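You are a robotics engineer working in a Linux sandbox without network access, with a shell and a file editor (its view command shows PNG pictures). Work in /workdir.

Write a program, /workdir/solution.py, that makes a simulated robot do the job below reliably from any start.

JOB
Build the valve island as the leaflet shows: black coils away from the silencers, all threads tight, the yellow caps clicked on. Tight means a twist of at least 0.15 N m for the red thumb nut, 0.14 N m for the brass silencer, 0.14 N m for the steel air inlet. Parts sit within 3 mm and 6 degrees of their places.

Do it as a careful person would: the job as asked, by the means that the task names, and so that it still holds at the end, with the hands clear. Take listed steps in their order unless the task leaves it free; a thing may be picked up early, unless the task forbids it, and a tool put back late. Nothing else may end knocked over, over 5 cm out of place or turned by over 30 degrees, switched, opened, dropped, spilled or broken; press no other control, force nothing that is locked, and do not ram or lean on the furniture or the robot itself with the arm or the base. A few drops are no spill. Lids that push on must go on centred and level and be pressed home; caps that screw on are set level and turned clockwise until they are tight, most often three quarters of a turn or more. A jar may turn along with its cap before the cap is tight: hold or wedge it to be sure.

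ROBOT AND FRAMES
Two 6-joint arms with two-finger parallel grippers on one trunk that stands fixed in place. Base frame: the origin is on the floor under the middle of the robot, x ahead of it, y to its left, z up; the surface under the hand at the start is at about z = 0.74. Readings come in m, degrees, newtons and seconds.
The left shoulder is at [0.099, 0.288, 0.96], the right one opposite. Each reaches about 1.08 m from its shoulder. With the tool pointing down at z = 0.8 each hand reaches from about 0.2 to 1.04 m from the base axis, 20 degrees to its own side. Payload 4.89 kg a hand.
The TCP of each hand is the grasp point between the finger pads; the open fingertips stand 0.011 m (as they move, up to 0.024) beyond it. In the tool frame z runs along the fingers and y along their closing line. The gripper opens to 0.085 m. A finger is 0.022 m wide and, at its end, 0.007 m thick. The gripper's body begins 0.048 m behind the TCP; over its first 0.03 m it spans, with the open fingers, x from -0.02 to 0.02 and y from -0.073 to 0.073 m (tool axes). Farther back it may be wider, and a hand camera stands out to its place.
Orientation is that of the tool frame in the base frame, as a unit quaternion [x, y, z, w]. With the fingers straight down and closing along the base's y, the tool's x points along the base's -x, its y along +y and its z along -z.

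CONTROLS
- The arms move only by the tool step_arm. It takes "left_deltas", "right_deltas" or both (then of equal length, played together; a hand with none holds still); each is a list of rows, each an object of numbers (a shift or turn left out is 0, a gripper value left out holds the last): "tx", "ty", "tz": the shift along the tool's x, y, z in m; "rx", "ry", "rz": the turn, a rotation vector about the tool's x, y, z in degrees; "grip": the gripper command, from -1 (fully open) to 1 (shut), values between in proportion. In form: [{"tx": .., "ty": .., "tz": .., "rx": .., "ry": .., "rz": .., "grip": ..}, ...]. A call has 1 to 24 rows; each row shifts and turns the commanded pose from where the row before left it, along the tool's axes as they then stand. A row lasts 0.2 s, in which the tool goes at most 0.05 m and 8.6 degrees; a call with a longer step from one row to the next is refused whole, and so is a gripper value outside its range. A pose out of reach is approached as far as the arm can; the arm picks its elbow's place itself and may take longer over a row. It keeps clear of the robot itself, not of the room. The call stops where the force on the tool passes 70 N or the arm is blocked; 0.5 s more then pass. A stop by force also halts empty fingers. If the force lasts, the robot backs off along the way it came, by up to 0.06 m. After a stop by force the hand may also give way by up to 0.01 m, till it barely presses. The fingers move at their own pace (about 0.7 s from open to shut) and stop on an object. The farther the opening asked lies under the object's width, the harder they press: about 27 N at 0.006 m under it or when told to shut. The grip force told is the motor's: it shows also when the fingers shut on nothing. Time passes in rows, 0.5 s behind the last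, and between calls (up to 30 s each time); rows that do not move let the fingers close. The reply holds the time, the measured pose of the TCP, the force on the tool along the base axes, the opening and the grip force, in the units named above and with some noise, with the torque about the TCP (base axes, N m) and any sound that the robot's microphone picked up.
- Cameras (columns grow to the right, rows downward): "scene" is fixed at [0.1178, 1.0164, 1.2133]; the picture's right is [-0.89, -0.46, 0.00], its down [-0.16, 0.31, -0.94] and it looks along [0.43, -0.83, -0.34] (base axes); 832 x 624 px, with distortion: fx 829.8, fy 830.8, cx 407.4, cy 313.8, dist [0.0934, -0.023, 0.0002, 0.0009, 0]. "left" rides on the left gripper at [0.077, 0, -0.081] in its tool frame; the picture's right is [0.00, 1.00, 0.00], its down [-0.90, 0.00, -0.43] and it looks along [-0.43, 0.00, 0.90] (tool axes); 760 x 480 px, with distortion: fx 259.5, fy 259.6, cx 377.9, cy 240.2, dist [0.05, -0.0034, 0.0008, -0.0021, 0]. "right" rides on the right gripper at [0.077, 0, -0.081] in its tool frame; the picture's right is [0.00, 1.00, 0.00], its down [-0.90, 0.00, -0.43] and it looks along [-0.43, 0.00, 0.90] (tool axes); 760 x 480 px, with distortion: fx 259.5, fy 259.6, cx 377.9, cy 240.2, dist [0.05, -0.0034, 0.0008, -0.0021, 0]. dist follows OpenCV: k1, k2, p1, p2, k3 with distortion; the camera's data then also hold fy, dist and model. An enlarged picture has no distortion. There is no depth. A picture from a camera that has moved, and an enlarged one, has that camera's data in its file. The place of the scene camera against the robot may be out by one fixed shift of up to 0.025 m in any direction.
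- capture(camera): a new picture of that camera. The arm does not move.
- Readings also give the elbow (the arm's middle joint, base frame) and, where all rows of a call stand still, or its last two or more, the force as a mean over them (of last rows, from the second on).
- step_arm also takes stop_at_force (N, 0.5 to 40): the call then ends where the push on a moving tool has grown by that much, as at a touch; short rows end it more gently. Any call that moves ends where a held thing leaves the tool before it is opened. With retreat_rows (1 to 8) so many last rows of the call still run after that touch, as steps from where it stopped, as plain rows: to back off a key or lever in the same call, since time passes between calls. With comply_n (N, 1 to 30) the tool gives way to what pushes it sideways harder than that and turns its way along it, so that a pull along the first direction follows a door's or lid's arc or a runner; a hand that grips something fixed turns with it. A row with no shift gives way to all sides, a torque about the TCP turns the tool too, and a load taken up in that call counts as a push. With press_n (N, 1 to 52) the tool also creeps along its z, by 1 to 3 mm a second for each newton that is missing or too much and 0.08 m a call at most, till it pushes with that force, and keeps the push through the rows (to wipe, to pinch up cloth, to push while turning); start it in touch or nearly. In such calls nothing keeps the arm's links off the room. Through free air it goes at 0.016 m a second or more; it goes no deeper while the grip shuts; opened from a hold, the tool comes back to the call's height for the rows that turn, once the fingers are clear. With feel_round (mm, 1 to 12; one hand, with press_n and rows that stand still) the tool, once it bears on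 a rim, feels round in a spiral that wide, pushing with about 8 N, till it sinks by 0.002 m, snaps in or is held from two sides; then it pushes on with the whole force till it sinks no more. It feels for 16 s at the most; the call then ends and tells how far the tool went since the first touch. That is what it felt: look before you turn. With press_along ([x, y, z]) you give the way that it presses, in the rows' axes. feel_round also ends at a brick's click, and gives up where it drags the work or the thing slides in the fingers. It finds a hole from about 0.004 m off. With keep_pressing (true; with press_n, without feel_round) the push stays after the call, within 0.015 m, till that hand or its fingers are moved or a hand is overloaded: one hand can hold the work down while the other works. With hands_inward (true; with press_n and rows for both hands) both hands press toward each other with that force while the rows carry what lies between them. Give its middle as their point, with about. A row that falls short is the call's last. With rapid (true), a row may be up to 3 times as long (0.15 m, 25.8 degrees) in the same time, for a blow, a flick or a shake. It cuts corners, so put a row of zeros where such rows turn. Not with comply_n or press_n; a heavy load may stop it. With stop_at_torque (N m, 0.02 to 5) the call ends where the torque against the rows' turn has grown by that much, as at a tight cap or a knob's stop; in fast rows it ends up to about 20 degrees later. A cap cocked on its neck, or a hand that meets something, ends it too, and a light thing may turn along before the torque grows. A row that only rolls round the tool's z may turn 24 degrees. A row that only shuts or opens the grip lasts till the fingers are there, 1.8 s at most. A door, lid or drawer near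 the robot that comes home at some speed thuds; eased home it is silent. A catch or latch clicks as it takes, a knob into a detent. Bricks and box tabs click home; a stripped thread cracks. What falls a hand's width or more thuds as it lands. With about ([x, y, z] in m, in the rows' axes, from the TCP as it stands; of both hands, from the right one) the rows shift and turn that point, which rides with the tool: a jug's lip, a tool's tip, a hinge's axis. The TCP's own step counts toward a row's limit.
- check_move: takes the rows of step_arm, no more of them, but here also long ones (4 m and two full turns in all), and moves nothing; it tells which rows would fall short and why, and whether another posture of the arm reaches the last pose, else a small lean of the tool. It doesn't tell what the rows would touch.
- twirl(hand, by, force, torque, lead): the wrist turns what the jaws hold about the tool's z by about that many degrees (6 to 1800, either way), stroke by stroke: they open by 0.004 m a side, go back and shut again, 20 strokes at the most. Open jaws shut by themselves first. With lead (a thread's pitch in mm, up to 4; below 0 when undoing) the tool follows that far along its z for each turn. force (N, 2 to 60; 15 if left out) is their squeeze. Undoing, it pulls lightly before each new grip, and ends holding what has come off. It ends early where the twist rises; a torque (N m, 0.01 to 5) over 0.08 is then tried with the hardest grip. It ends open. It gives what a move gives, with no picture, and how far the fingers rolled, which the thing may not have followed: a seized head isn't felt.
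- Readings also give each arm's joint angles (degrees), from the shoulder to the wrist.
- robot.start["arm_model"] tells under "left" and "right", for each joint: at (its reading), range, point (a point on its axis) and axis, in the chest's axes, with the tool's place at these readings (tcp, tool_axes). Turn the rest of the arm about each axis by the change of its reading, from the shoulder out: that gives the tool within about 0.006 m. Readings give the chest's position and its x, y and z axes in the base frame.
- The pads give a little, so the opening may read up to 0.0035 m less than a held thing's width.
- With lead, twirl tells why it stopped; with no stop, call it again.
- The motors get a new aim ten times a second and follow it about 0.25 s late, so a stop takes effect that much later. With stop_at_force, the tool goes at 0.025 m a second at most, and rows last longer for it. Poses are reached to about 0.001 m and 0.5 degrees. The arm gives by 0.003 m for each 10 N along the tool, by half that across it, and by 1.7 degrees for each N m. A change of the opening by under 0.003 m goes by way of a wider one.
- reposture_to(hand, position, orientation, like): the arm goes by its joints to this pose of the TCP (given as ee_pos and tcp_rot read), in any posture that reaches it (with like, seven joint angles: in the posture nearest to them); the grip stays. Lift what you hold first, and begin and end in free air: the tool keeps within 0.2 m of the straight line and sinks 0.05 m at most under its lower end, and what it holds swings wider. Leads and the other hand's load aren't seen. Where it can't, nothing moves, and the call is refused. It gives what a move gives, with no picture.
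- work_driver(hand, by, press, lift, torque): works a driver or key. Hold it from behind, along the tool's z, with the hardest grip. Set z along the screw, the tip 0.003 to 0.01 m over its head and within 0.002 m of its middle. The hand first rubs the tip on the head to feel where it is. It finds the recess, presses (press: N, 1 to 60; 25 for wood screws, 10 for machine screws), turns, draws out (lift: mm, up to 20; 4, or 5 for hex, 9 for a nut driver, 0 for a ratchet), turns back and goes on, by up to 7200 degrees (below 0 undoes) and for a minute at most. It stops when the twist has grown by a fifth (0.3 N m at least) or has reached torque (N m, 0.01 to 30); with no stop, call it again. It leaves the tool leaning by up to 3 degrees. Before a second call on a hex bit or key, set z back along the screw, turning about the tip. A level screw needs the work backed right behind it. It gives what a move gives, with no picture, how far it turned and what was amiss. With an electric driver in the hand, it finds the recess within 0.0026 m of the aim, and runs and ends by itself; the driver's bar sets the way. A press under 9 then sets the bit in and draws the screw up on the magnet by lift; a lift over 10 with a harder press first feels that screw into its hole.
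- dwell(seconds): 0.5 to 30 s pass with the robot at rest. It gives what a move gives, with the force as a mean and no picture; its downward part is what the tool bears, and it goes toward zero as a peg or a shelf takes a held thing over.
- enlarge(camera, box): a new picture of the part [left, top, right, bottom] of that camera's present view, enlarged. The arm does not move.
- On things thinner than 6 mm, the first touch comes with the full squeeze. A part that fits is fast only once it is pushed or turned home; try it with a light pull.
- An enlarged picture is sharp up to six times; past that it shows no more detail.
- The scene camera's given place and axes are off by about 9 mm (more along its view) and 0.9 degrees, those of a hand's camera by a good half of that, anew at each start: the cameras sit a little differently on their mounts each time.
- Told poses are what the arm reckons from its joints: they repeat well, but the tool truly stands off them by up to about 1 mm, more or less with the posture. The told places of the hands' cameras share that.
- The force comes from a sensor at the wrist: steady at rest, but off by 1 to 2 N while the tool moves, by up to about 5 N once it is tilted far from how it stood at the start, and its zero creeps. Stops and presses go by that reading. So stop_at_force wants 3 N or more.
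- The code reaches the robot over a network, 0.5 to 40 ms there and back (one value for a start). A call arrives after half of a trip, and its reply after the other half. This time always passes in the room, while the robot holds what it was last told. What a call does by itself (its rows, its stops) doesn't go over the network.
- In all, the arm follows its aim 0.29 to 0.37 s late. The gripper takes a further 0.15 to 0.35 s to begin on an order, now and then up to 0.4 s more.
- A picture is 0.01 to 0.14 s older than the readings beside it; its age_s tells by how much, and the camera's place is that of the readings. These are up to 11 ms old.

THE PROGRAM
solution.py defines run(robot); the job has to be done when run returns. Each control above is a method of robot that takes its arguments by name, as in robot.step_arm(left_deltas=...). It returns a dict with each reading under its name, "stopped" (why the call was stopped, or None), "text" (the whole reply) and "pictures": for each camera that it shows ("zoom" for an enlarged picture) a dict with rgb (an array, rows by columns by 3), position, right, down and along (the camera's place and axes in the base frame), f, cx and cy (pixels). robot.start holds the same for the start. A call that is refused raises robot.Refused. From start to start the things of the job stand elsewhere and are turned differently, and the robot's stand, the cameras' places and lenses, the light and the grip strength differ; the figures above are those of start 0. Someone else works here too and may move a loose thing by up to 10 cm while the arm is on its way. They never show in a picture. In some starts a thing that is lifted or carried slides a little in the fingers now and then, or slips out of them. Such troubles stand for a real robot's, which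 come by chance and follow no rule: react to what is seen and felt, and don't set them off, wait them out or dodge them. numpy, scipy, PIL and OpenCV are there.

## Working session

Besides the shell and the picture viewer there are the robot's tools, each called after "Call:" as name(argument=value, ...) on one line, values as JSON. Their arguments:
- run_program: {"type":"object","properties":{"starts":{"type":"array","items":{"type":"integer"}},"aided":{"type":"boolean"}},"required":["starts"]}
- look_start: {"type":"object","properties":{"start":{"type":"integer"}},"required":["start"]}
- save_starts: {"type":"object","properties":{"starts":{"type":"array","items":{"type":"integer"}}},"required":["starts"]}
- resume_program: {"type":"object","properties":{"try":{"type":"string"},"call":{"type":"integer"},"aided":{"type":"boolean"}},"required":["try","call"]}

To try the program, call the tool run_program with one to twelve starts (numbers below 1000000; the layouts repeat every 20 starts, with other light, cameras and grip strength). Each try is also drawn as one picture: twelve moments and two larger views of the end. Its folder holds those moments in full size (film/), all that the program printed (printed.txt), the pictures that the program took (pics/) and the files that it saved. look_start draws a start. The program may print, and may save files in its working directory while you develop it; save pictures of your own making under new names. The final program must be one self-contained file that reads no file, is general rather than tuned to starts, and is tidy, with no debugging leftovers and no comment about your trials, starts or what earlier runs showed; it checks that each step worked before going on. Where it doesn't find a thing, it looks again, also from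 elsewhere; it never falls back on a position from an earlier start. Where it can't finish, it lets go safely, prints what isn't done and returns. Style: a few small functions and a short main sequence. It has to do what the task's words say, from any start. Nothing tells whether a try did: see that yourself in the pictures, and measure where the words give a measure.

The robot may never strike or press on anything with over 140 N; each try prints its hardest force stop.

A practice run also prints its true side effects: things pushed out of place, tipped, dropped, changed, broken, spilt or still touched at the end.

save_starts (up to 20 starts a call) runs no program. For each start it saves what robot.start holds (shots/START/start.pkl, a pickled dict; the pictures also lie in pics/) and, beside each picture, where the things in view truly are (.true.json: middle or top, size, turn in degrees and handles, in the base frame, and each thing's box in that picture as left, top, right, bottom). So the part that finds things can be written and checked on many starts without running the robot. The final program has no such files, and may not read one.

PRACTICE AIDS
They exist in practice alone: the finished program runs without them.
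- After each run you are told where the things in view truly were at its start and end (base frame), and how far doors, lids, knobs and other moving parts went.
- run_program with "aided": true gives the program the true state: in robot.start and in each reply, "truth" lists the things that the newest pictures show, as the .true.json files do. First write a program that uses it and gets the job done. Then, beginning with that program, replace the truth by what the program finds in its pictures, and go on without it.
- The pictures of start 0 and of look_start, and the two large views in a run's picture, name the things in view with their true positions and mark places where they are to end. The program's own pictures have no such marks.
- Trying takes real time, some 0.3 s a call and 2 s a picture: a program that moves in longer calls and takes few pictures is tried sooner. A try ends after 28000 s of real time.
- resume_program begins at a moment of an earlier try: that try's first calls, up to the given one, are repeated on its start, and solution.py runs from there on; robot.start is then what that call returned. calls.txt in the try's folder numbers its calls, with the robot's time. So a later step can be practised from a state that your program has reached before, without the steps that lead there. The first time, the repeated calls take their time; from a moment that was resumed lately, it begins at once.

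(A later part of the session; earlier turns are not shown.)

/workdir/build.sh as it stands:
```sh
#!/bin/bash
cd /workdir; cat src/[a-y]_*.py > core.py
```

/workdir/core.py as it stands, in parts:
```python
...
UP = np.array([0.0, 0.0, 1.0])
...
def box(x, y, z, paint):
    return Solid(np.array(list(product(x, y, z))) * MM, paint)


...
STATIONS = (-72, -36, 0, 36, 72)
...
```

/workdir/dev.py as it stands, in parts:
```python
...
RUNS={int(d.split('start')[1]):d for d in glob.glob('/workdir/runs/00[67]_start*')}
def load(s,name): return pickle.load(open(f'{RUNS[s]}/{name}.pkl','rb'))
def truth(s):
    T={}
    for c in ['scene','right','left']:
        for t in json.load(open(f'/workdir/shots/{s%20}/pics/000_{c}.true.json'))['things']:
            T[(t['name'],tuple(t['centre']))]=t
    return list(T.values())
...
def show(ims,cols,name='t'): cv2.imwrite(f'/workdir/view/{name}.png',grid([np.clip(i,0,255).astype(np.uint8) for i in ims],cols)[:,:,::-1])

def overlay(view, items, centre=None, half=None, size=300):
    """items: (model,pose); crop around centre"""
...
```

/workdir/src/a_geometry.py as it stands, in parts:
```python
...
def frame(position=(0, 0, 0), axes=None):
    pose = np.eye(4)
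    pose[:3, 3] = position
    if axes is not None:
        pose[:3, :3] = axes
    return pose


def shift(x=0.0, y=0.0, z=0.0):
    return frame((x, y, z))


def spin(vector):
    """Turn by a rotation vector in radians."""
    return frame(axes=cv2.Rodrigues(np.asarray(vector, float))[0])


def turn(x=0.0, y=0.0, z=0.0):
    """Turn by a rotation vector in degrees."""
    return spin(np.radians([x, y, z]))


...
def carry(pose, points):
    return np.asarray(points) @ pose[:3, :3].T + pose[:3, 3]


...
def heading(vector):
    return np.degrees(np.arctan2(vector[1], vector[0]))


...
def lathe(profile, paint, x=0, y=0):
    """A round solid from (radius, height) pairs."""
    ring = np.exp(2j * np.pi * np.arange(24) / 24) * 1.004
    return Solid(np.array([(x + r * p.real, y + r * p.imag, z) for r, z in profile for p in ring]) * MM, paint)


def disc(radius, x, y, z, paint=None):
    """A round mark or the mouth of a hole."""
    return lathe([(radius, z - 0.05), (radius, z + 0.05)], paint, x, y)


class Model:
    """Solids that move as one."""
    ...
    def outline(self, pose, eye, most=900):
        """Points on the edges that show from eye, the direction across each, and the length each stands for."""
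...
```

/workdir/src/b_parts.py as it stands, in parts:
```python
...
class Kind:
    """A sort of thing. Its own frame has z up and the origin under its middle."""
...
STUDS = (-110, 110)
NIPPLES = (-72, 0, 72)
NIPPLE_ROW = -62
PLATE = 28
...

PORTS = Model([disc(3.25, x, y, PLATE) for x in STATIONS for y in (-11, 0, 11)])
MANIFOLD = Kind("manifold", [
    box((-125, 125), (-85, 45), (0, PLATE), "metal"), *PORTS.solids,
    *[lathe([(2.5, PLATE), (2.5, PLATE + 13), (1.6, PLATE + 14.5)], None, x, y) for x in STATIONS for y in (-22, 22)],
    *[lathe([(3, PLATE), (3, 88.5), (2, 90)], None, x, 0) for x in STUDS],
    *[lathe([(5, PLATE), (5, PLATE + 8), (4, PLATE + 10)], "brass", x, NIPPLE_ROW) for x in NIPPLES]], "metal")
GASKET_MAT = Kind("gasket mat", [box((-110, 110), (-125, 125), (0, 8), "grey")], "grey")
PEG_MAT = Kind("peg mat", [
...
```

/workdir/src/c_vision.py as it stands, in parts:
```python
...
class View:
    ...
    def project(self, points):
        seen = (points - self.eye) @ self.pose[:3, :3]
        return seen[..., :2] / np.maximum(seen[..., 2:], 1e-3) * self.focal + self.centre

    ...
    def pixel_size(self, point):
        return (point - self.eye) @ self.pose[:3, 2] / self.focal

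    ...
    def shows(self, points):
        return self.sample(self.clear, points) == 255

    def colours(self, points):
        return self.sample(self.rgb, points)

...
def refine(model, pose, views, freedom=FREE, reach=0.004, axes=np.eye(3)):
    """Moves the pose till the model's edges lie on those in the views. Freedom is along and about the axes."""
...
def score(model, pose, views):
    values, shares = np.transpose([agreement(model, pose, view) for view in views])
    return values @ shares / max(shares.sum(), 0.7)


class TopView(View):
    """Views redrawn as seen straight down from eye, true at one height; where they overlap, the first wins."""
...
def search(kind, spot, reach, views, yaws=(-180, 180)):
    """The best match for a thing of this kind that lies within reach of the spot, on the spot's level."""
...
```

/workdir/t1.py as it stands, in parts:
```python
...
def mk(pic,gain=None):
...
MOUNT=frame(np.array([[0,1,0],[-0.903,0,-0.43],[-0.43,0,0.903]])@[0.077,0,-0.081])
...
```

View /workdir/view/t.png

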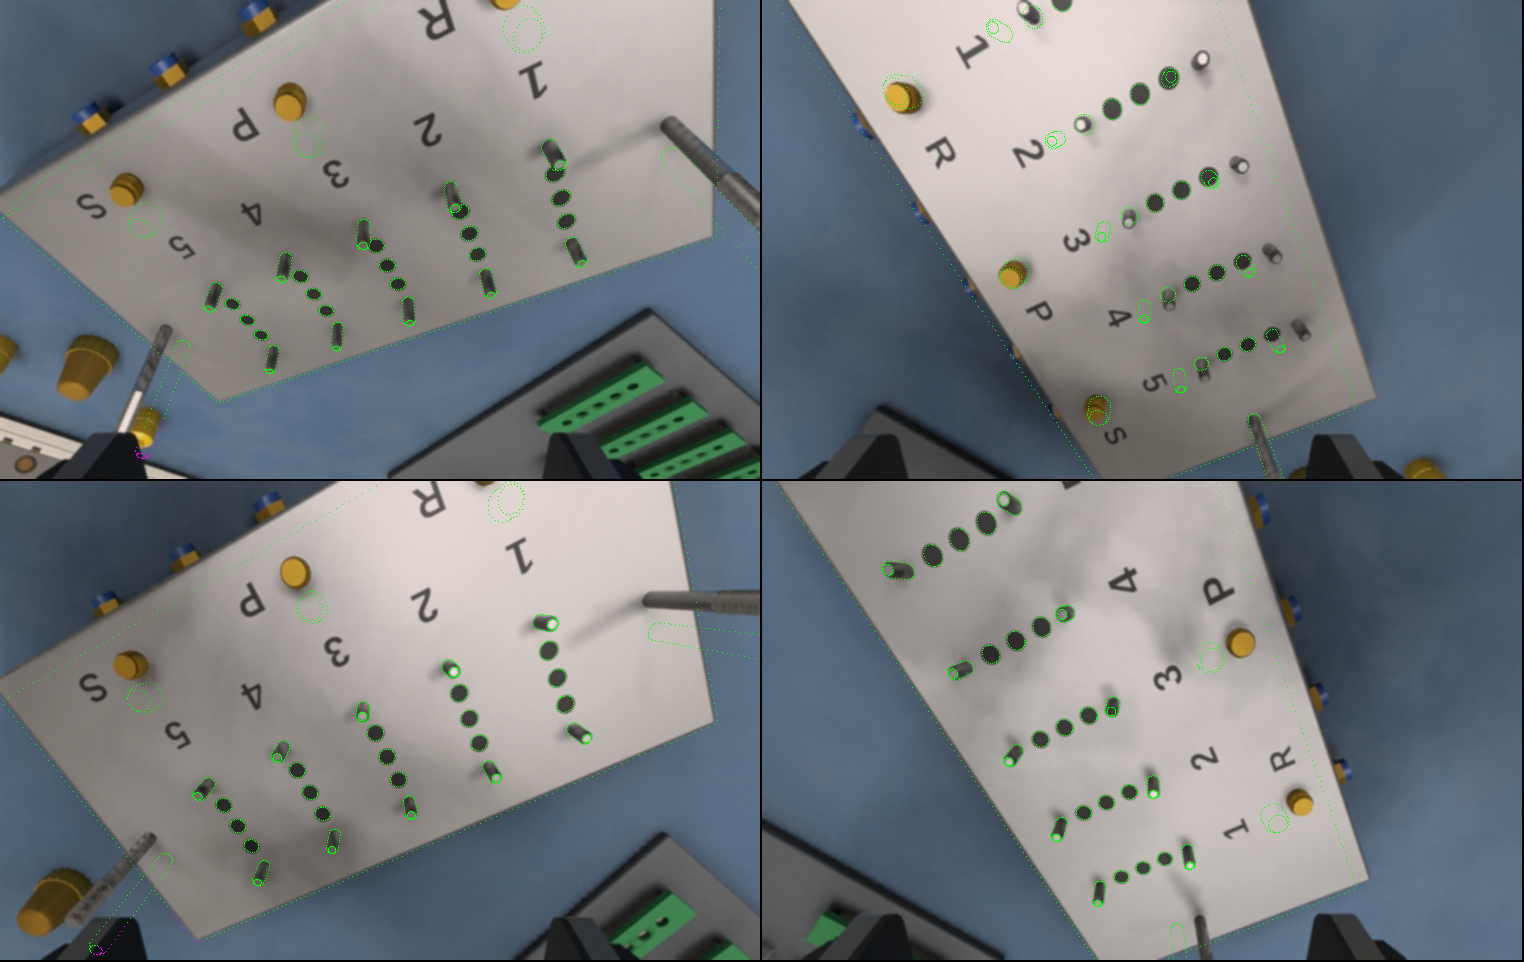

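View /workdir/start0/pics/000_scene.png

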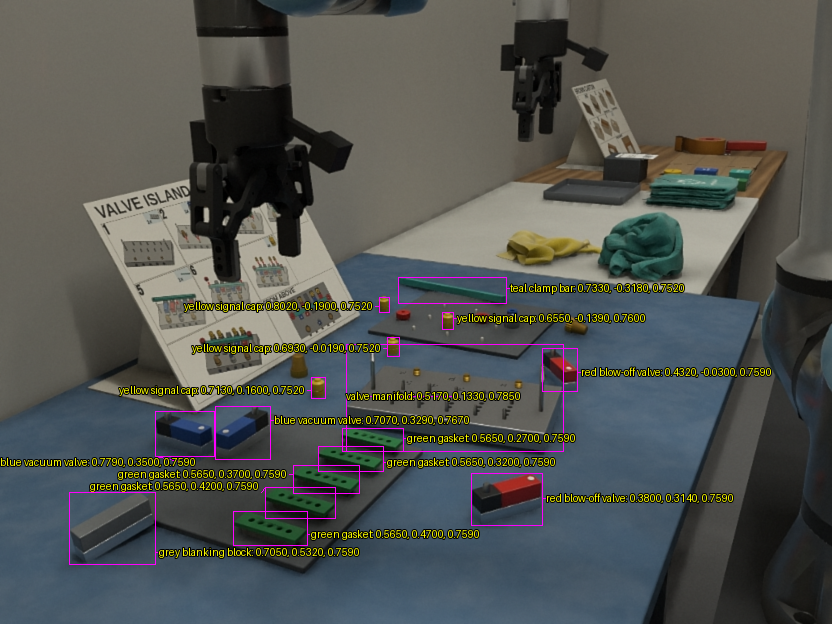

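```bash
cd /workdir; sed -i 's/NIPPLE_ROW = -62/NIPPLE_ROW = -72\nSTUD_ROW = -8/; s/box((-125, 125), (-85, 45), (0, PLATE), "metal")/box((-122, 122), (-90, 42), (0, PLATE), "metal")/; s/None, x, 0) for x in STUDS/None, x, STUD_ROW) for x in STUDS/' src/b_parts.py; ./build.sh; time python t1.py
```

```text
0 0.28 0.11 err 9 0 t=3.4 | [-0.2 -0.5 -1.1] 0.55 rms 1.74 min 0.26 | [-0.   0.4  1.1] 0.18 rms 0.13 min 0.37 5.0
2 0.32 0.45 err 11 1 t=3.1 | [-0.1 -4.8  0.7] 1.96 rms 2.24 min 0.14 | [-0.3  0.1  0.9] 0.56 rms 0.13 min 0.44 4.6
3 0.37 0.26 err 7 1 t=2.6 | [-0.3 -0.7  0.3] 0.42 rms 0.14 min 0.36 | [ 1.  -0.4 -0.2] -0.08 rms 0.12 min 0.39 4.1
4 0.34 0.38 err 4 0 t=2.6 | [-1.3 -4.   6.8] 0.73 rms 0.96 min 0.14 | [-0.4  0.3  0.9] -0.16 rms 0.17 min 0.41 4.1
5 0.46 0.28 err 3 0 t=3.1 | [-0.5 -0.1 -1.2] -0.14 rms 0.12 min 0.46 | [-0.3  0.1 -0. ] -0.12 rms 0.07 min 0.25 4.9
6 0.16 0.47 err 4 0 t=3.1 | [-1.1  0.6  0.4] -0.12 rms 0.12 min 0.42 | [-0.1 -0.3  1. ] -0.23 rms 0.11 min 0.35 4.9
7 0.38 0.44 err 8 0 t=3.2 | [ 0.1 -0.4 -0.2] -0.00 rms 0.10 min 0.43 | [-1.3  0.1  9. ] -0.07 rms 1.57 min 0.20 5.0
8 0.38 0.40 err 1 0 t=3.1 | [ 0.8 -1.5 -0.1] -0.08 rms 0.13 min 0.46 | [ 0.5 -0.8  0.5] 0.01 rms 0.15 min 0.34 4.6
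9 0.19 0.11 err 2 0 t=3.2 | [-0.7 -0.4 -0.3] 0.58 rms 0.13 min 0.37 | [-0.5  0.3  0.1] 0.20 rms 0.07 min 0.46 4.9
10 0.38 0.06 err 10 0 t=3.3 | [-0.3 -0.4  0.8] -0.28 rms 0.12 min 0.28 | [ 0.2 -0.5 -0.1] -0.29 rms 0.14 min 0.50 4.9
11 0.27 0.38 err 3 1 t=3.2 | [-0.  -0.3  0. ] 0.37 rms 0.08 min 0.40 | [ 0.7  0.2 -0.2] -0.30 rms 0.09 min 0.47 4.9
12 0.39 0.28 err 5 0 t=3.1 | [-1.   0.   0.5] 0.06 rms 0.12 min 0.30 | [ 0.7 -0.6  5.2] -0.21 rms 1.17 min 0.30 5.0
13 0.34 0.49 err 7 1 t=3.3 | [ 0.7 -0.1 -0.1] 0.18 rms 0.10 min 0.46 | [ 1.3 -0.6  0.1] -0.03 rms 0.13 min 0.29 4.8
14 0.28 0.41 err 1 1 t=3.1 | [ 0.9 -4.8  3.2] 0.27 rms 0.95 min 0.14 | [0.6 0.2 0. ] -0.67 rms 0.11 min 0.34 5.1
16 0.32 0.08 err 2 0 t=3.1 | [ 1.8 -3.4 -3.9] 0.76 rms 1.60 min 0.16 | [ 0.8 -1.2  1. ] -0.14 rms 0.20 min 0.43 4.6
17 0.46 0.44 err 8 0 t=3.4 | [ 0.  -0.6 -0.2] 0.31 rms 0.18 min 0.37 | [-1.1 -3.  10.2] -1.23 rms 1.36 min 0.14 5.0
real	1m16.936s
user	1m16.615s
sys	0m0.391s
```

```bash
cd /workdir; cat > fitdim.py <<'EOF'
from t1 import *
def strength(model,items,only=None):
    tot=w=0
    for v,T in items:
        P,A,L=model.outline(T,v.eye,3000)
        if not len(P): continue
        px=v.pixel_size(P.mean(0)); ok=v.shows(P)*L/px
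        a,b=v.colours(P+A*px),v.colours(P-A*px)
        s=norm(a-b,axis=1)/((a+b).mean(1)/2+30)
        tot+=(np.sqrt(s)*ok).sum(); w+=ok.sum()
    return tot/max(w,1e-9)
def scan(build,p,items,span=3,step=0.25,rounds=2,keys=None):
    p=dict(p)
    for r in range(rounds):
        for k in keys or p:
            vals=p[k]+np.arange(-span,span+1e-6,step)
            sc=[strength(Model(build(**{**p,k:x})),items) for x in vals]
            p[k]=float(vals[int(np.argmax(sc))])
        span=max(span/3,0.6); step=max(step/2.5,0.1)
    print({k:round(v,2) for k,v in p.items()},round(max(sc),3)); return p
if __name__=='__main__':
    cal=pickle.load(open('calibs.pkl','rb')); items=[]
    for s,side in [(5,'right'),(9,'right'),(11,'left'),(11,'right'),(7,'left'),(13,'left'),(6,'right'),(14,'right')]:
        m,T=cal[s,side]
        for i in range(4):
            v=mk(load(s,f'c_{side}{i}')); v.pose=v.told@m; items.append((v,T))
    scan(lambda r,px,py:[disc(r,x*px,y*py,28) for x in range(-2,3) for y in (-1,0,1)],dict(r=3.25,px=36,py=11),items,0.6,0.1,1)
    scan(lambda x0,x1,y0,y1:[box((x0,x1),(y0,y1),(27.9,28),None)],dict(x0=-122,x1=122,y0=-90,y1=42),items,5,0.5)
    scan(lambda r,y,h,r2,c:[lathe([(r,28),(r,28+h-c),(r2,28+h)],None,x,s*y) for x in STATIONS for s in(-1,1)],dict(r=2.5,y=22,h=14.5,r2=1.6,c=1.5),items,0.8,0.1)
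    scan(lambda r,x,y,h:[lathe([(r,28),(r,28+h)],None,s*x,y) for s in(-1,1)],dict(x=110,y=-8,r=2.8,h=62),items,2,0.25)
    scan(lambda r,x,y,h,r2,c:[lathe([(r,28),(r,28+h-c),(r2,28+h)],None,s*x,y) for s in(-1,0,1)],dict(x=72,y=-72,r=5,h=10,r2=4,c=2),items,1.75,0.25)
EOF
time python fitdim.py
```

```text
{'r': 3.35, 'px': 36.0, 'py': 11.0} 0.964
{'x0': -123.57, 'x1': 123.23, 'y0': -91.57, 'y1': 43.63} 0.671
{'r': 2.4, 'y': 22.0, 'h': 13.9, 'r2': 1.5, 'c': 1.1} 0.729
{'x': 110.83, 'y': -9.87, 'r': 0.73, 'h': 59.63} 0.394
{'x': 69.95, 'y': -73.95, 'r': 4.75, 'h': 8.95, 'r2': 4.0, 'c': 2.15} 0.761
real	0m30.996s
user	0m30.737s
sys	0m0.161s
```

```bash
cd /workdir; cat > t2.py <<'EOF'
from fitdim import *
cal=pickle.load(open('calibs.pkl','rb')); items=[]
for s,side in [(5,'right'),(9,'right'),(11,'left'),(11,'right'),(7,'left'),(13,'left'),(6,'right'),(14,'right')]:
    m,T=cal[s,side]
    for i in range(4):
        v=mk(load(s,f'c_{side}{i}')); v.pose=v.told@m; items.append((v,T))
M=Model([box((-122,122),(-90,42),(0,28),'metal')]+[lathe([(2.4,28),(2.4,40.8),(1.5,42)],None,x,s*22) for x in STATIONS for s in(-1,1)]
 +[lathe([(2.5,28),(2.5,88)],None,s*110,-8) for s in(-1,1)]+[lathe([(4.75,28),(4.75,35),(4,37)],None,s*70,-74) for s in(-1,0,1)])
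ims=[]
for P,h in [((110,-8,58),40),((-110,-8,58),40),((70,-74,32),14),((72,22,34),14)]:
    c=[(v.shows(carry(T,np.array([P])*MM+np.array([[0,0,d] for d in (-.01*h/14,0,.01*h/14)]))).all()/v.pixel_size(carry(T,np.array(P)*MM)),i) for i,(v,T) in enumerate(items)]
    for _,i in sorted(c)[::-1][:8:2]:
        v,T=items[i]; ims.append(overlay(v,[(M,T)],carry(T,np.array(P)*MM),h*MM,380))
show(ims,4)
EOF
python t2.py
```

```text
(no output)
```

View /workdir/view/t.png

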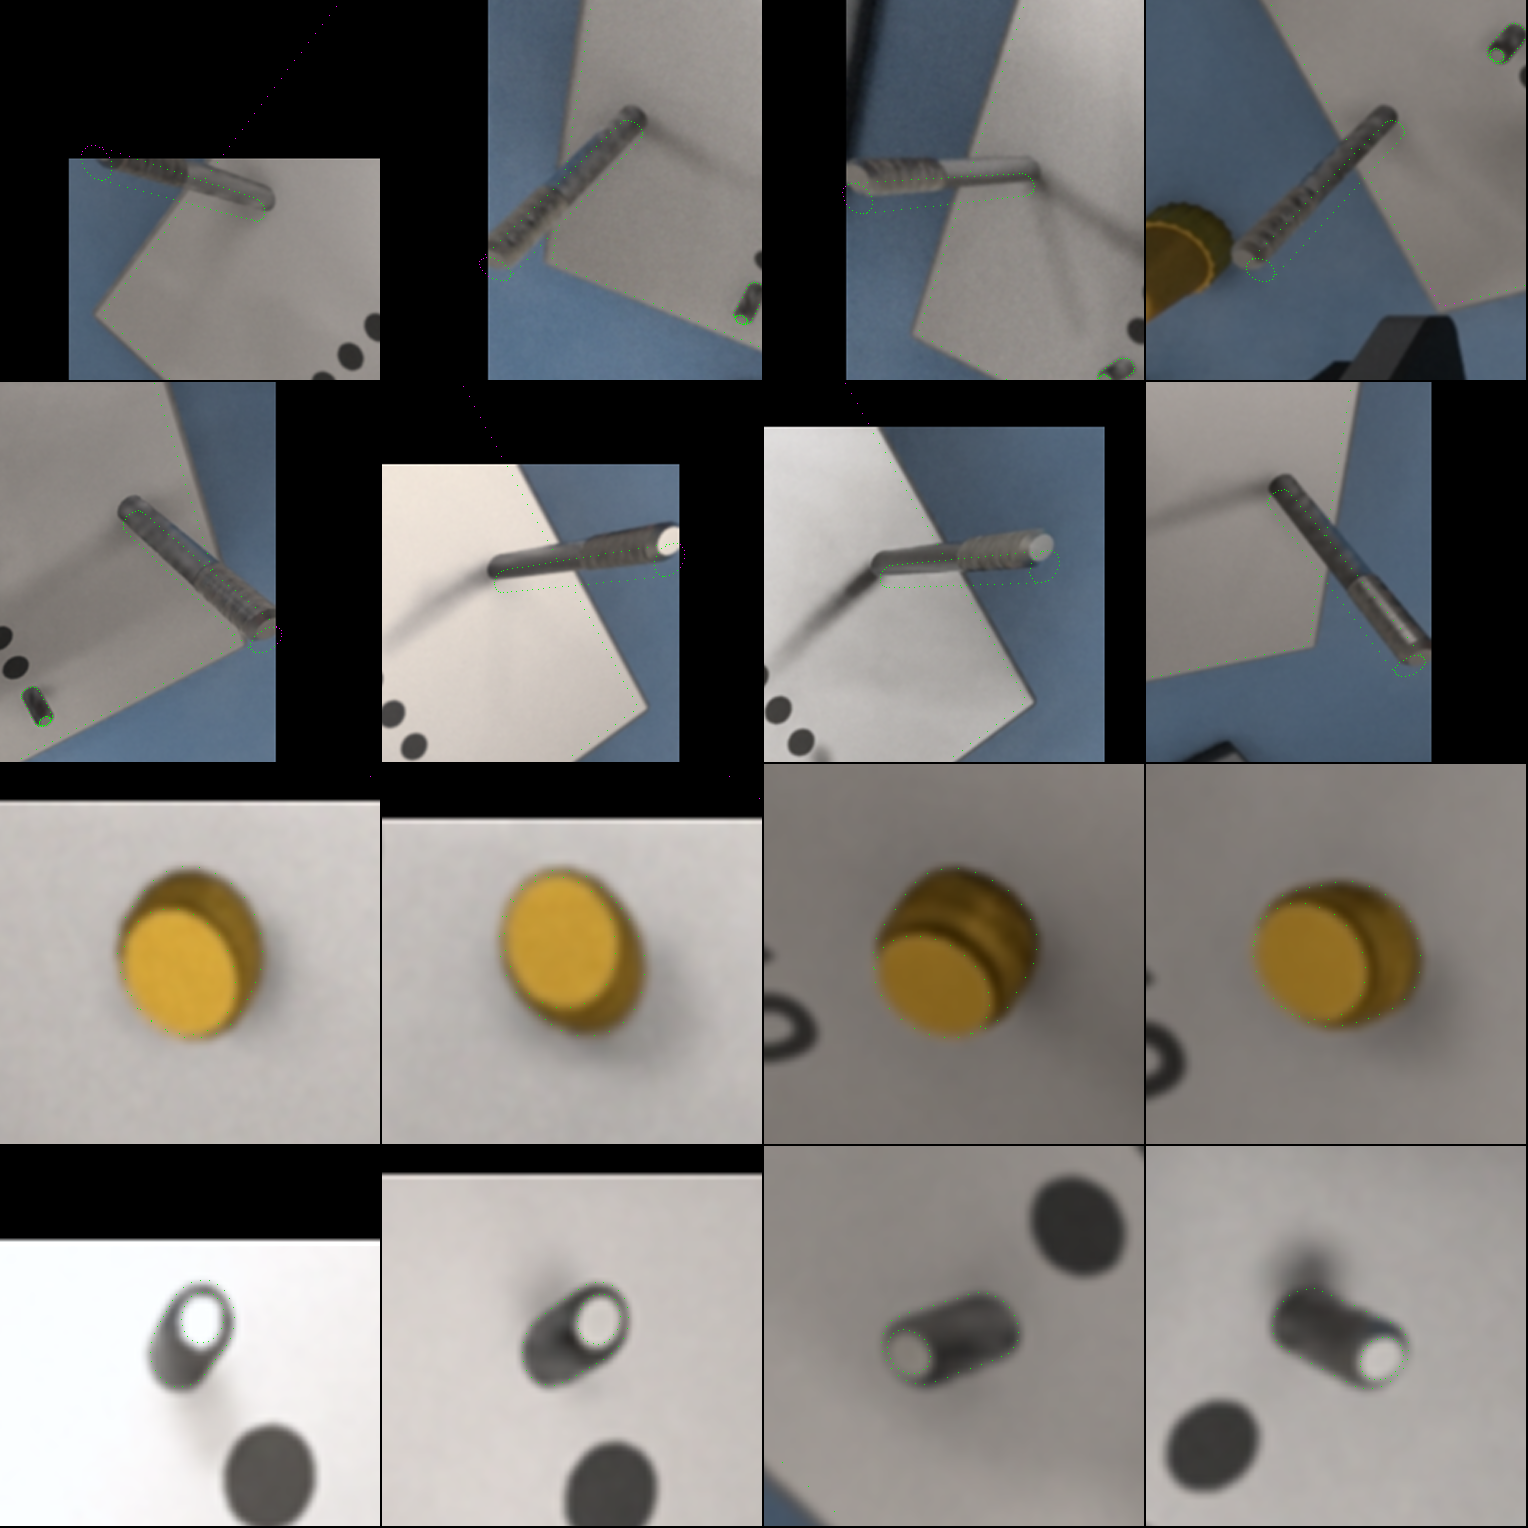

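```bash
cd /workdir; cat > t2.py <<'EOF'
from fitdim import *
cal=pickle.load(open('calibs.pkl','rb')); items=[]
for s,side in [(5,'right'),(9,'right'),(11,'left'),(11,'right'),(7,'left'),(13,'left'),(6,'right'),(14,'right')]:
    m,T=cal[s,side]
    for i in range(4):
        v=mk(load(s,f'c_{side}{i}')); v.pose=v.told@m; items.append((v,T))
b1=lambda r,x,y,h,r2,z,r3:[l for s in(-1,1) for l in (lathe([(r,28),(r,z)],None,s*x,y),lathe([(r2,z),(r2,h-1),(r3,h)],None,s*x,y))]
p1=scan(b1,dict(x=110,y=-12,r=2.5,h=88,r2=2.9,z=68,r3=2.2),items,1,0.25)
b2=lambda x0,x1,y0,y1:[box((x0,x1),(y0,y1),(0,28),None)]
p2=scan(b2,dict(x0=-123,x1=123,y0=-93,y1=42),items,2,0.25)
M=Model(b1(**p1)+b2(**p2))
ims=[]
for P,h in [((110,-12,58),36),((-110,-12,58),36),((123,42,22),20),((-123,-93,22),20)]:
    c=[(v.shows(carry(T,np.array([P])*MM+np.array([[0,0,d] for d in (-.01*h/11,0,.01*h/11)]))).all()/v.pixel_size(carry(T,np.array(P)*MM)),i) for i,(v,T) in enumerate(items)]
    for _,i in sorted(c)[::-1][:4:1]:
        v,T=items[i]; ims.append(overlay(v,[(M,T)],carry(T,np.array(P)*MM),h*MM,380))
show(ims,4)
EOF
python t2.py
```

```text
{'x': 109.85, 'y': -12.0, 'r': 2.75, 'h': 88.6, 'r2': 3.1, 'z': 68.5, 'r3': 3.05} 0.568
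{'x0': -123.57, 'x1': 123.28, 'y0': -91.57, 'y1': 43.63} 0.653
```

View /workdir/view/t.png

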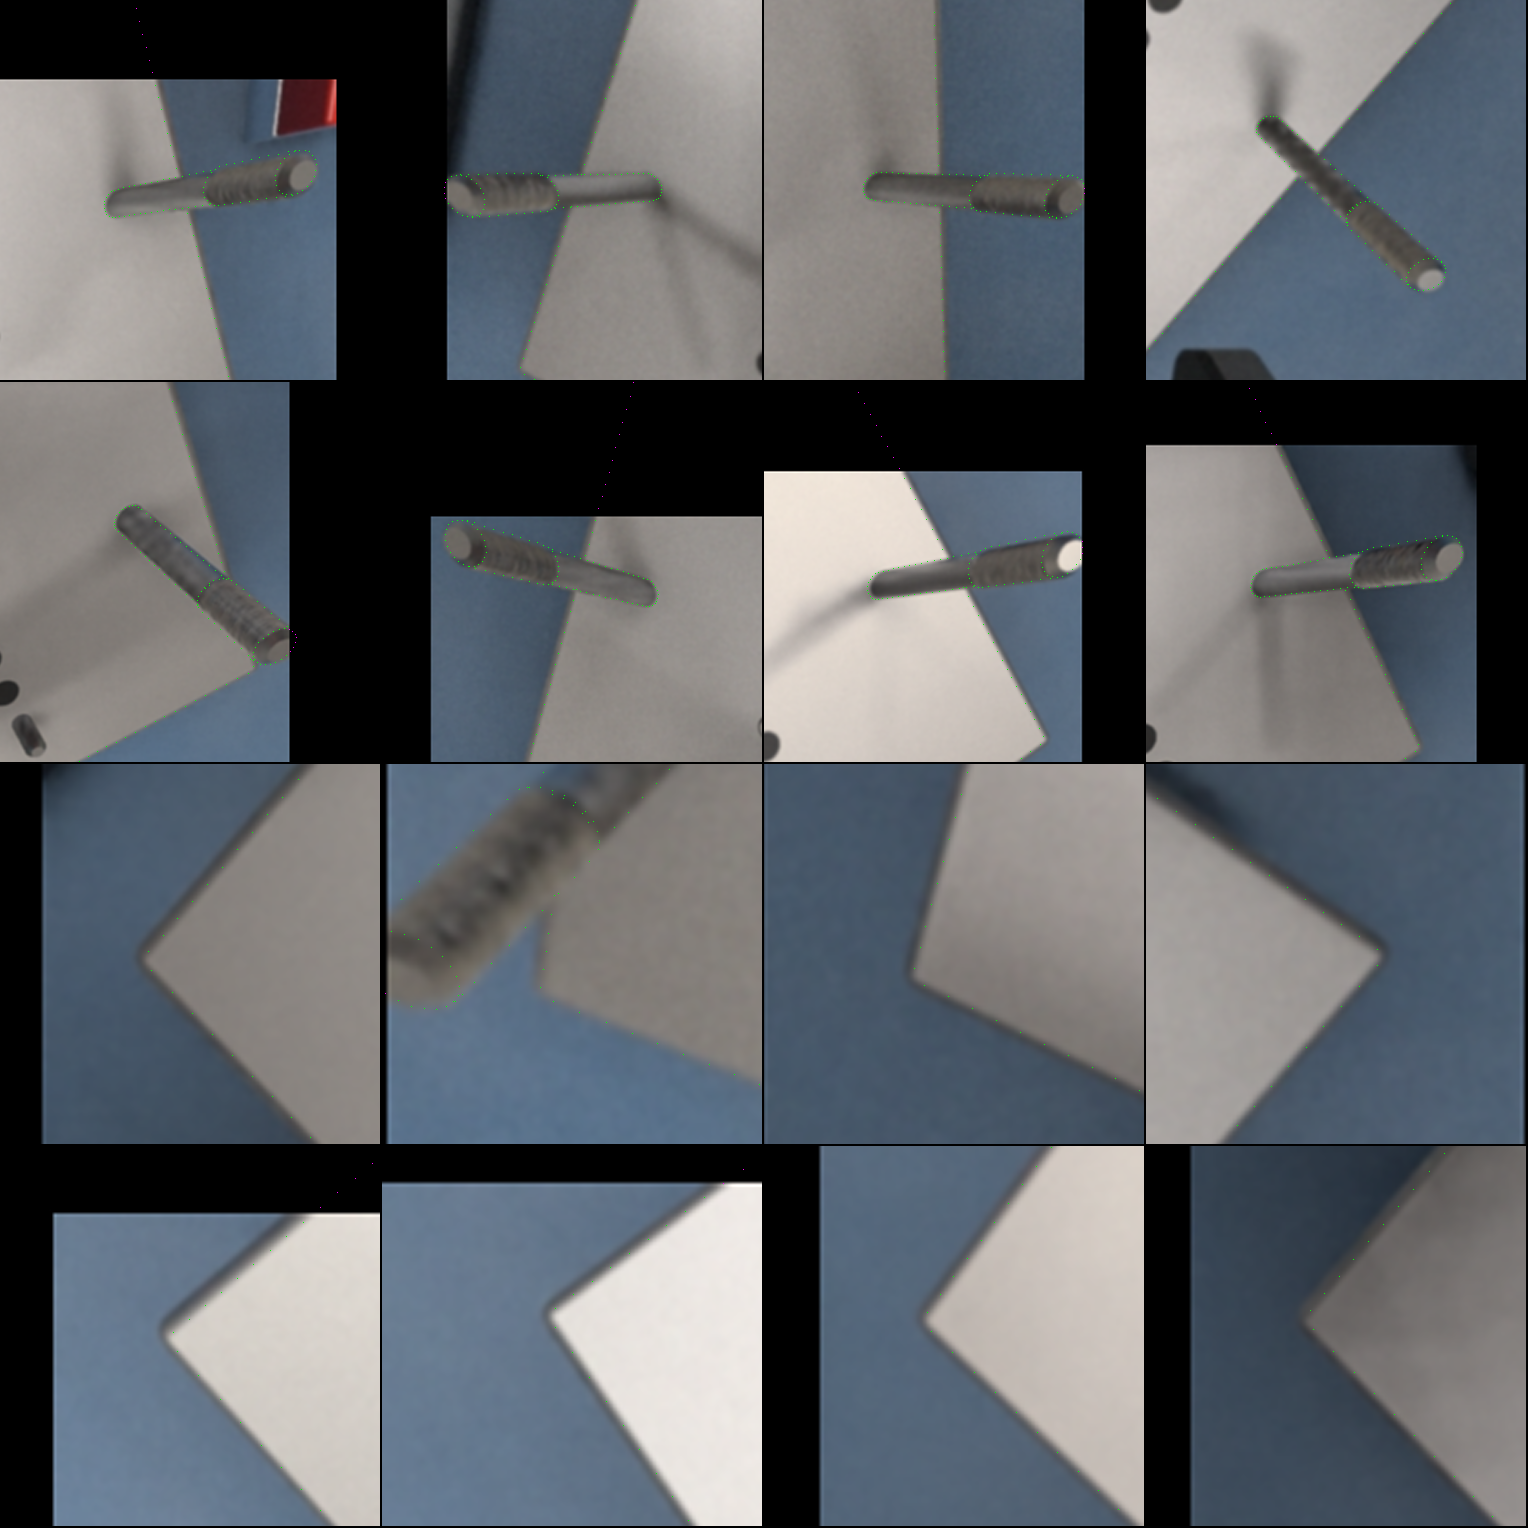

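```bash
cd /workdir; python - <<'EOF'
import re
s=open('src/b_parts.py').read()
a=s.index('PORTS = Model'); b=s.index('GASKET_MAT =')
s=s[:a]+'''PORTS = Model([disc(3.35, x, y, PLATE) for x in STATIONS for y in (-11, 0, 11)])
MANIFOLD = Kind("manifold", [
    box((-123.5, 123.5), (-91.5, 43.5), (0, PLATE), "metal"), *PORTS.solids,
    *[lathe([(2.4, PLATE), (2.4, 40.8), (1.5, 42)], None, x, y) for x in STATIONS for y in (-22, 22)],
    *[lathe([(2.7, PLATE), (3, 68), (3, 88), (2, 89.5)], None, x, STUD_ROW) for x in STUDS],
    *[lathe([(4.75, PLATE), (4.75, 35), (4, 37)], "brass", x, NIPPLE_ROW) for x in NIPPLES]], "metal")
'''+s[b:]
s=s.replace('NIPPLES = (-72, 0, 72)','NIPPLES = (-70, 0, 70)').replace('NIPPLE_ROW = -72','NIPPLE_ROW = -74').replace('STUD_ROW = -8','STUD_ROW = -12')
open('src/b_parts.py','w').write(s)
EOF
./build.sh; time python t1.py; ls runs/005_start1 runs; cat runs/005_start1/printed.txt | head -30; python -c "
from dev import *
for t in truth(1): print(t)"
```

```text
0 0.45 0.17 err 9 1 t=3.4 | [-0.  -0.3 -0. ] 0.10 rms 0.09 min 0.83 | [0.  0.4 1.1] 0.11 rms 0.10 min 0.79 5.0
2 0.34 0.47 err 12 1 t=3.3 | [-0.   0.1  0.9] 0.52 rms 0.11 min 0.66 | [-0.3  0.2  1.1] 0.50 rms 0.12 min 0.69 5.1
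3 0.64 0.20 err 7 0 t=3.4 | [-0.2 -0.7  0.3] 0.22 rms 0.10 min 0.79 | [ 0.9 -0.4  0. ] -0.02 rms 0.09 min 0.76 5.2
4 0.38 0.62 err 4 0 t=3.3 | [0.1 0.1 0. ] -0.09 rms 0.08 min 0.78 | [-0.4  0.4  0.7] -0.22 rms 0.16 min 0.80 5.1
5 0.54 0.43 err 3 0 t=3.2 | [-0.5 -0.  -1. ] -0.19 rms 0.08 min 0.72 | [-0.3  0.1 -0.1] -0.14 rms 0.05 min 0.77 5.1
6 0.36 0.51 err 4 0 t=3.3 | [-1.1  0.7  0.3] -0.24 rms 0.10 min 0.81 | [-0.1 -0.3  1. ] -0.14 rms 0.10 min 0.67 4.9
7 0.53 0.34 err 1 0 t=3.3 | [ 0.  -0.3 -0.2] 0.02 rms 0.10 min 0.76 | [-1.3  0.2 16.7] 0.12 rms 1.02 min 0.32 5.0
8 0.43 0.73 err 1 0 t=3.2 | [ 0.8 -1.4 -0.1] -0.15 rms 0.11 min 0.85 | [ 0.4 -0.8  0.4] 0.04 rms 0.11 min 0.76 4.6
9 0.21 0.36 err 73 1 t=2.9 | [71.5 -0.5 -0.2] -0.15 rms 0.11 min 0.37 | [71.5  0.5 -0. ] 0.17 rms 0.04 min 0.28 4.3
10 0.53 0.20 err 10 0 t=3.4 | [-0.3 -0.3  0.6] -0.29 rms 0.10 min 0.45 | [ 0.2 -0.5 -0.1] -0.19 rms 0.13 min 0.85 5.1
11 0.35 0.59 err 3 0 t=3.5 | [ 0.  -0.3  0.1] 0.17 rms 0.06 min 0.73 | [ 0.8  0.2 -0.2] -0.43 rms 0.09 min 0.84 5.1
12 0.55 0.31 err 5 0 t=3.4 | [-1.   0.1  0.4] 0.03 rms 0.11 min 0.44 | [ -3.6   2.  -16. ] 0.22 rms 1.94 min 0.09 5.3
13 0.35 0.68 err 7 0 t=3.3 | [ 0.7 -0.1 -0. ] 0.13 rms 0.06 min 0.86 | [ 1.3 -0.6  0. ] -0.06 rms 0.10 min 0.83 4.7
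14 0.21 0.76 err 1 0 t=3.4 | [ 1.1 -0.5  1.1] -0.47 rms 1.78 min 0.30 | [0.5 0.2 0.1] -0.50 rms 0.08 min 0.84 5.2
16 0.34 0.14 err 5 0 t=3.1 | [ 0.8 -0.3 -0.1] -0.40 rms 0.07 min 0.68 | [ 0.8 -1.1  1.1] -0.16 rms 0.17 min 0.82 4.6
17 0.49 0.36 err 8 0 t=3.0 | [ 0.1 -0.6 -0.2] 0.18 rms 0.15 min 0.83 | [ 1.6 -3.4 -0.2] -0.25 rms 1.48 min 0.09 4.6
runs:
002_start1
003_start1
004_start1
005_start1
006_start0
006_start11
006_start4
006_start5
007_start10
007_start12
007_start13
007_start14
007_start16
007_start17
007_start2
007_start3
007_start6
007_start7
007_start8
007_start9
008_start7
009_start5

runs/005_start1:
b_obl.pkl
b_obl.png
calls.txt
film
film.png
g_obl.pkl
g_obl.png
g_top.pkl
g_top.png
m_obl.pkl
m_obl.png
m_obl2.pkl
m_obl2.png
m_obl3.pkl
m_obl3.png
m_top.pkl
m_top.png
pics
printed.txt
s_obl.pkl
s_obl.png
s_obl2.pkl
s_obl2.png
s_obl3.pkl
s_obl3.png
s_top.pkl
s_top.png
solution.py
v_obl.pkl
v_obl.png
{'name': 'valve manifold', 'centre': [0.599, 0.14, 0.785], 'size': [0.25, 0.142, 0.09], 'yaw': -90.0, 'tilt': 0, 'foot_top_z': [0.74, 0.83], 'box': [256, 176, 414, 260]}
{'name': 'green gasket', 'centre': [0.615, 0.52, 0.759], 'size': [0.02, 0.072, 0.005], 'yaw': -90.0, 'tilt': 0, 'foot_top_z': [0.757, 0.762], 'box': [547, 209, 572, 248]}
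{'name': 'blue vacuum valve', 'centre': [0.847, 0.531, 0.759], 'size': [0.02, 0.072, 0.039], 'yaw': 3.0, 'tilt': 0, 'foot_top_z': [0.74, 0.779], 'box': [535, 320, 554, 339]}
{'name': 'green gasket', 'centre': [0.615, 0.47, 0.759], 'size': [0.02, 0.072, 0.005], 'yaw': -90.0, 'tilt': 0, 'foot_top_z': [0.757, 0.762], 'box': [518, 210, 542, 248]}
{'name': 'red blow-off valve', 'centre': [0.762, 0.233, 0.759], 'size': [0.02, 0.072, 0.039], 'yaw': -164.0, 'tilt': 0, 'foot_top_z': [0.74, 0.779], 'box': [373, 285, 411, 310]}
{'name': 'green gasket', 'centre': [0.615, 0.42, 0.759], 'size': [0.02, 0.072, 0.005], 'yaw': -90.0, 'tilt': 0, 'foot_top_z': [0.757, 0.762], 'box': [490, 210, 511, 249]}
{'name': 'grey blanking block', 'centre': [0.671, 0.622, 0.755], 'size': [0.02, 0.072, 0.03], 'yaw': 111.0, 'tilt': 0, 'foot_top_z': [0.74, 0.77], 'box': [594, 235, 620, 278]}
{'name': 'green gasket', 'centre': [0.615, 0.37, 0.759], 'size': [0.02, 0.072, 0.005], 'yaw': -90.0, 'tilt': 0, 'foot_top_z': [0.757, 0.762], 'box': [463, 210, 481, 249]}
{'name': 'blue vacuum valve', 'centre': [0.577, 0.622, 0.759], 'size': [0.02, 0.072, 0.039], 'yaw': -20.0, 'tilt': 0, 'foot_top_z': [0.74, 0.779], 'box': [599, 192, 660, 222]}
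{'name': 'green gasket', 'centre': [0.615, 0.32, 0.759], 'size': [0.02, 0.072, 0.005], 'yaw': -90.0, 'tilt': 0, 'foot_top_z': [0.757, 0.762], 'box': [435, 210, 451, 249]}
{'name': 'red blow-off valve', 'centre': [0.769, 0.438, 0.767], 'size': [0.02, 0.072, 0.039], 'yaw': -144.0, 'tilt': 0, 'foot_top_z': [0.748, 0.787], 'box': [474, 286, 518, 315]}
{'name': 'teal clamp bar', 'centre': [0.848, -0.245, 0.746], 'size': [0.24, 0.014, 0.012], 'yaw': 90.0, 'tilt': 0, 'foot_top_z': [0.74, 0.752], 'box': [97, 325, 225, 337]}
{'name': 'yellow signal cap', 'centre': [0.656, -0.363, 0.752], 'size': [0.018, 0.018, 0.025], 'yaw': -25.0, 'tilt': 0, 'foot_top_z': [0.74, 0.765], 'box': [36, 244, 63, 258]}
{'name': 'yellow signal cap', 'centre': [0.562, -0.093, 0.76], 'size': [0.018, 0.018, 0.025], 'yaw': -120.0, 'tilt': 0, 'foot_top_z': [0.748, 0.773], 'box': [184, 194, 204, 208]}
{'name': 'yellow signal cap', 'centre': [0.702, 0.067, 0.752], 'size': [0.018, 0.018, 0.025], 'yaw': -149.0, 'tilt': 0, 'foot_top_z': [0.74, 0.765], 'box': [300, 264, 312, 277]}
{'name': 'yellow signal cap', 'centre': [0.672, -0.154, 0.76], 'size': [0.018, 0.018, 0.025], 'yaw': -115.0, 'tilt': 0, 'foot_top_z': [0.748, 0.773], 'box': [168, 253, 187, 267]}
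real	1m19.457s
user	1m18.610s
sys	0m0.548s
```

```bash
cd /workdir; cat > mkcal.py <<'EOF'
from t1 import *
def calib2(s,side,man):
    cs=[mk(load(s,f'c_{side}{i}')) for i in range(4)]
    cs+=[v for v in [mk(load(s,f'o_{side}{i}')) for i in range(4)] if v.shows(carry(man,PORTS.points[::48])).all()]
    obs=[]; D=np.array([s.middle for s in PORTS.solids])
    for v in cs:
        y=heading(man[:,0])
        t=search(MANIFOLD,carry(man,MANIFOLD.model.middle*[1,1,0]),0.03,[v],(y-4,y+4))
        T=refine(MANIFOLD.model,t.pose,[v],np.array([.02,.02,.02,.02,.02,.3]),0.005)
        sc=score(MANIFOLD.model,T,[v])
        T=refine(PORTS,T,[v],np.array([.02,.02,.02,.02,.02,.3]),0.001)
        if sc>0.55: obs.append((v,v.project(carry(T,D)),v.shows(carry(T,D)),sc))
    def un(x): return MOUNT@frame(x[:3])@spin(x[3:6]), man@frame(x[6:9])@spin([0,0,x[9]])
    def res(x):
        m,T=un(x); out=[]
        for v,uv,ok,_ in obs:
            v.pose=v.told@m; out.append(((v.project(carry(T,D))-uv)*v.pixel_size(T[:3,3]))[ok].ravel()/0.0002)
        return np.concatenate(out+[x[3:6]/0.01,x[8:9]/0.0003])
    r=least_squares(res,np.zeros(10),loss='soft_l1',x_scale=0.01)
    print(s,side,len(obs),len(cs),f'{np.std(r.fun)*0.2:.2f}',r.x[:3]*1e3,np.degrees(r.x[3:6]),r.x[6:9]*1e3,np.degrees(r.x[9]).round(2))
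    return un(r.x)
out={}
for s in sorted(RUNS):
    tm=[t for t in truth(s) if 'manifold' in t['name']][0]; Tm=frame(tm['centre'][:2]+[0.74])@turn(z=tm['yaw'])@shift(0,0.026)
    for side in ('left','right'): out[s,side]=calib2(s,side,Tm)
pickle.dump(out,open('calibs.pkl','wb'))
EOF
python mkcal.py
cat >> dev.py <<'EOF'

def overviews(s,sides=('left','right')):
    from t1 import mk
    cal=pickle.load(open('/workdir/calibs.pkl','rb')); out=[]
    for side in sides:
        for i in range(4):
            v=mk(load(s,f'o_{side}{i}')); v.pose=v.told@cal[s,side][0]; out.append(v)
    return out,cal[s,'left'][1]
EOF
cat > t2.py <<'EOF'
from t1 import *
ims=[]
for s in (0,5,13,7):
    vs,man=overviews(s)
    vs=[vs[i] for i in (3,7,2,6,1,5,0,4)]
    g=[t for t in truth(s) if 'gasket' in t['name']]; c=np.mean([t['centre'] for t in g],0); print(s,c,len(g))
    mid=np.array([c[0]+0.1,0.05,0.748]); t=TopView(vs,mid+30*UP,mid,0.65,0.001)
    im=np.rot90(t.rgb)[300:-350].copy()
    ims.append(im)
show(ims[:2],1); show(ims[2:],1,'t2')
EOF
python t2.py
```

```text
0 left 5 5 0.07 [1.001  0.695  8.0169] [-0.4237  0.8419 -0.313 ] [-0.0965 -0.2536 -0.0196] 0.23
0 right 4 4 0.09 [ 2.2265 -0.8201 -0.4612] [ 0.6802 -0.1798 -0.0952] [-0.0069  0.431   1.1235] 0.13
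2 left 5 5 0.11 [1.8331 2.8793 8.2261] [ 0.1996 -0.274  -0.1064] [-0.0522  0.1371  0.869 ] 0.57
2 right 5 5 0.10 [  1.943    3.2486 -10.5929] [ 0.8468  0.3661 -0.3173] [-0.2945  0.2107  1.0784] 0.5
3 left 5 5 0.10 [0.4414 3.6565 5.4745] [-0.168  -0.1679 -0.3344] [-0.2107 -0.6776  0.2505] 0.25
3 right 5 5 0.09 [5.2409 5.0455 2.751 ] [ 0.1019 -0.0454 -0.3794] [ 0.935  -0.3979  0.0266] -0.02
4 left 5 5 0.08 [-2.2502 -2.7188  7.1093] [-0.2819 -0.1252  0.2019] [0.1355 0.1163 0.0235] -0.11
4 right 5 5 0.15 [-0.7204  2.05    4.4447] [0.4258 0.7906 0.5133] [-0.3414  0.4059  0.6601] -0.27
5 left 5 5 0.08 [-0.4818 -2.0659 -2.0359] [-0.1978 -0.1921 -0.244 ] [-0.4654 -0.0149 -1.0063] -0.18
5 right 5 5 0.05 [ 0.8095 -3.9342 -9.5611] [-0.0371  0.1372  0.2452] [-0.2824  0.07   -0.1172] -0.15
6 left 4 4 0.10 [1.708  5.831  2.4609] [ 0.3252  0.4635 -0.6096] [-1.3435  0.7146  0.1689] 0.32
6 right 5 5 0.10 [-0.9529  0.2989 -5.952 ] [0.2813 0.2293 0.2579] [-0.0626 -0.3121  0.9984] -0.21
7 left 5 5 0.10 [ 3.5603  2.0266 -1.9658] [ 0.3645 -0.4303 -0.1617] [ 0.0138 -0.3454 -0.2417] 0.07
7 right 4 5 0.06 [  3.6327   5.5544 -10.2514] [ 0.089  -0.0446 -0.1984] [-1.3159  0.2215  0.0043] 0.05
8 left 4 4 0.10 [ 7.4453  6.4302 -1.413 ] [ 0.3706 -0.222   0.3588] [ 0.9593 -1.4497 -0.0104] -0.44
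8 right 5 5 0.11 [ 1.577  -0.3057 -2.542 ] [-0.2795 -0.3273 -0.1313] [ 0.4111 -0.7521  0.3994] 0.06
9 left 4 5 0.04 [ -1.1492   3.9153 -12.992 ] [ 0.0602 -0.1862 -0.6261] [-0.7511 -0.3754  0.0477] 0.54
9 right 4 4 0.05 [-0.7258  0.6894  1.0184] [ 0.2897  0.1026 -0.1448] [-0.4948  0.3417 -0.0946] 0.26
10 left 4 5 0.08 [5.6532 2.1485 1.3827] [0.0264 0.392  0.5982] [-0.1325 -0.2848  0.5433] -0.61
10 right 4 4 0.12 [-3.8    -0.7955  5.0896] [-0.1995  0.1231  0.1334] [ 0.205  -0.4511 -0.0858] -0.23
11 left 5 5 0.05 [-2.1124 -0.5503 -7.4308] [-0.2939 -0.0518  0.5887] [ 0.0612 -0.2767  0.0983] 0.12
11 right 4 4 0.09 [ 0.264  -1.9718  0.9883] [-0.2399 -0.3383  0.0287] [ 0.8131  0.2184 -0.2084] -0.55
12 left 5 6 0.08 [-2.0011 -3.4822 -0.0262] [-0.4927 -0.308  -0.1172] [-0.977   0.1493  0.3502] 0.07
12 right 4 5 0.10 [ -4.3629  -0.2581 -12.3113] [-0.2167 -0.1331 -0.0888] [ 0.7734 -0.5391 -0.0293] -0.19
13 left 4 4 0.05 [-4.0452  0.0001 -8.7937] [ 0.3981  0.0045 -0.3519] [ 0.6273 -0.0857 -0.0788] 0.32
13 right 4 4 0.09 [-1.7336  3.1361  6.4319] [-0.3452  0.6541 -0.2118] [ 1.2115 -0.5956  0.0438] 0.21
14 left 3 5 0.02 [ 1.1602  3.547  14.6964] [ 0.0145  0.0833 -0.3451] [ 0.7861 -0.4463  0.0017] -0.31
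14 right 5 5 0.06 [1.1231 2.5597 0.9241] [ 0.6033 -0.3996  0.2739] [0.5185 0.2447 0.1547] -0.57
16 left 5 5 0.07 [-0.9392 -0.6654  9.3484] [-0.1758  0.2874  0.2036] [ 0.7852 -0.2644 -0.1459] -0.43
16 right 4 4 0.17 [ 6.4691 -1.1726 -2.3109] [ 0.3426  0.4914 -0.4892] [ 0.5943 -1.1341  1.1211] 0.32
17 left 5 5 0.15 [ 5.6045 -1.0825 -6.1701] [ 0.3861  0.1643 -0.1916] [ 0.0394 -0.5719 -0.2734] 0.3
17 right 3 4 0.09 [ 6.7551  3.6963 11.3983] [-0.2017  0.1698  0.5553] [ 0.5682 -0.6474  0.6225] -0.47
0 [0.565 0.37  0.759] 5
5 [0.665 0.32  0.759] 5
13 [0.715 0.27  0.759] 5
7 [0.565 0.32  0.759] 5
```

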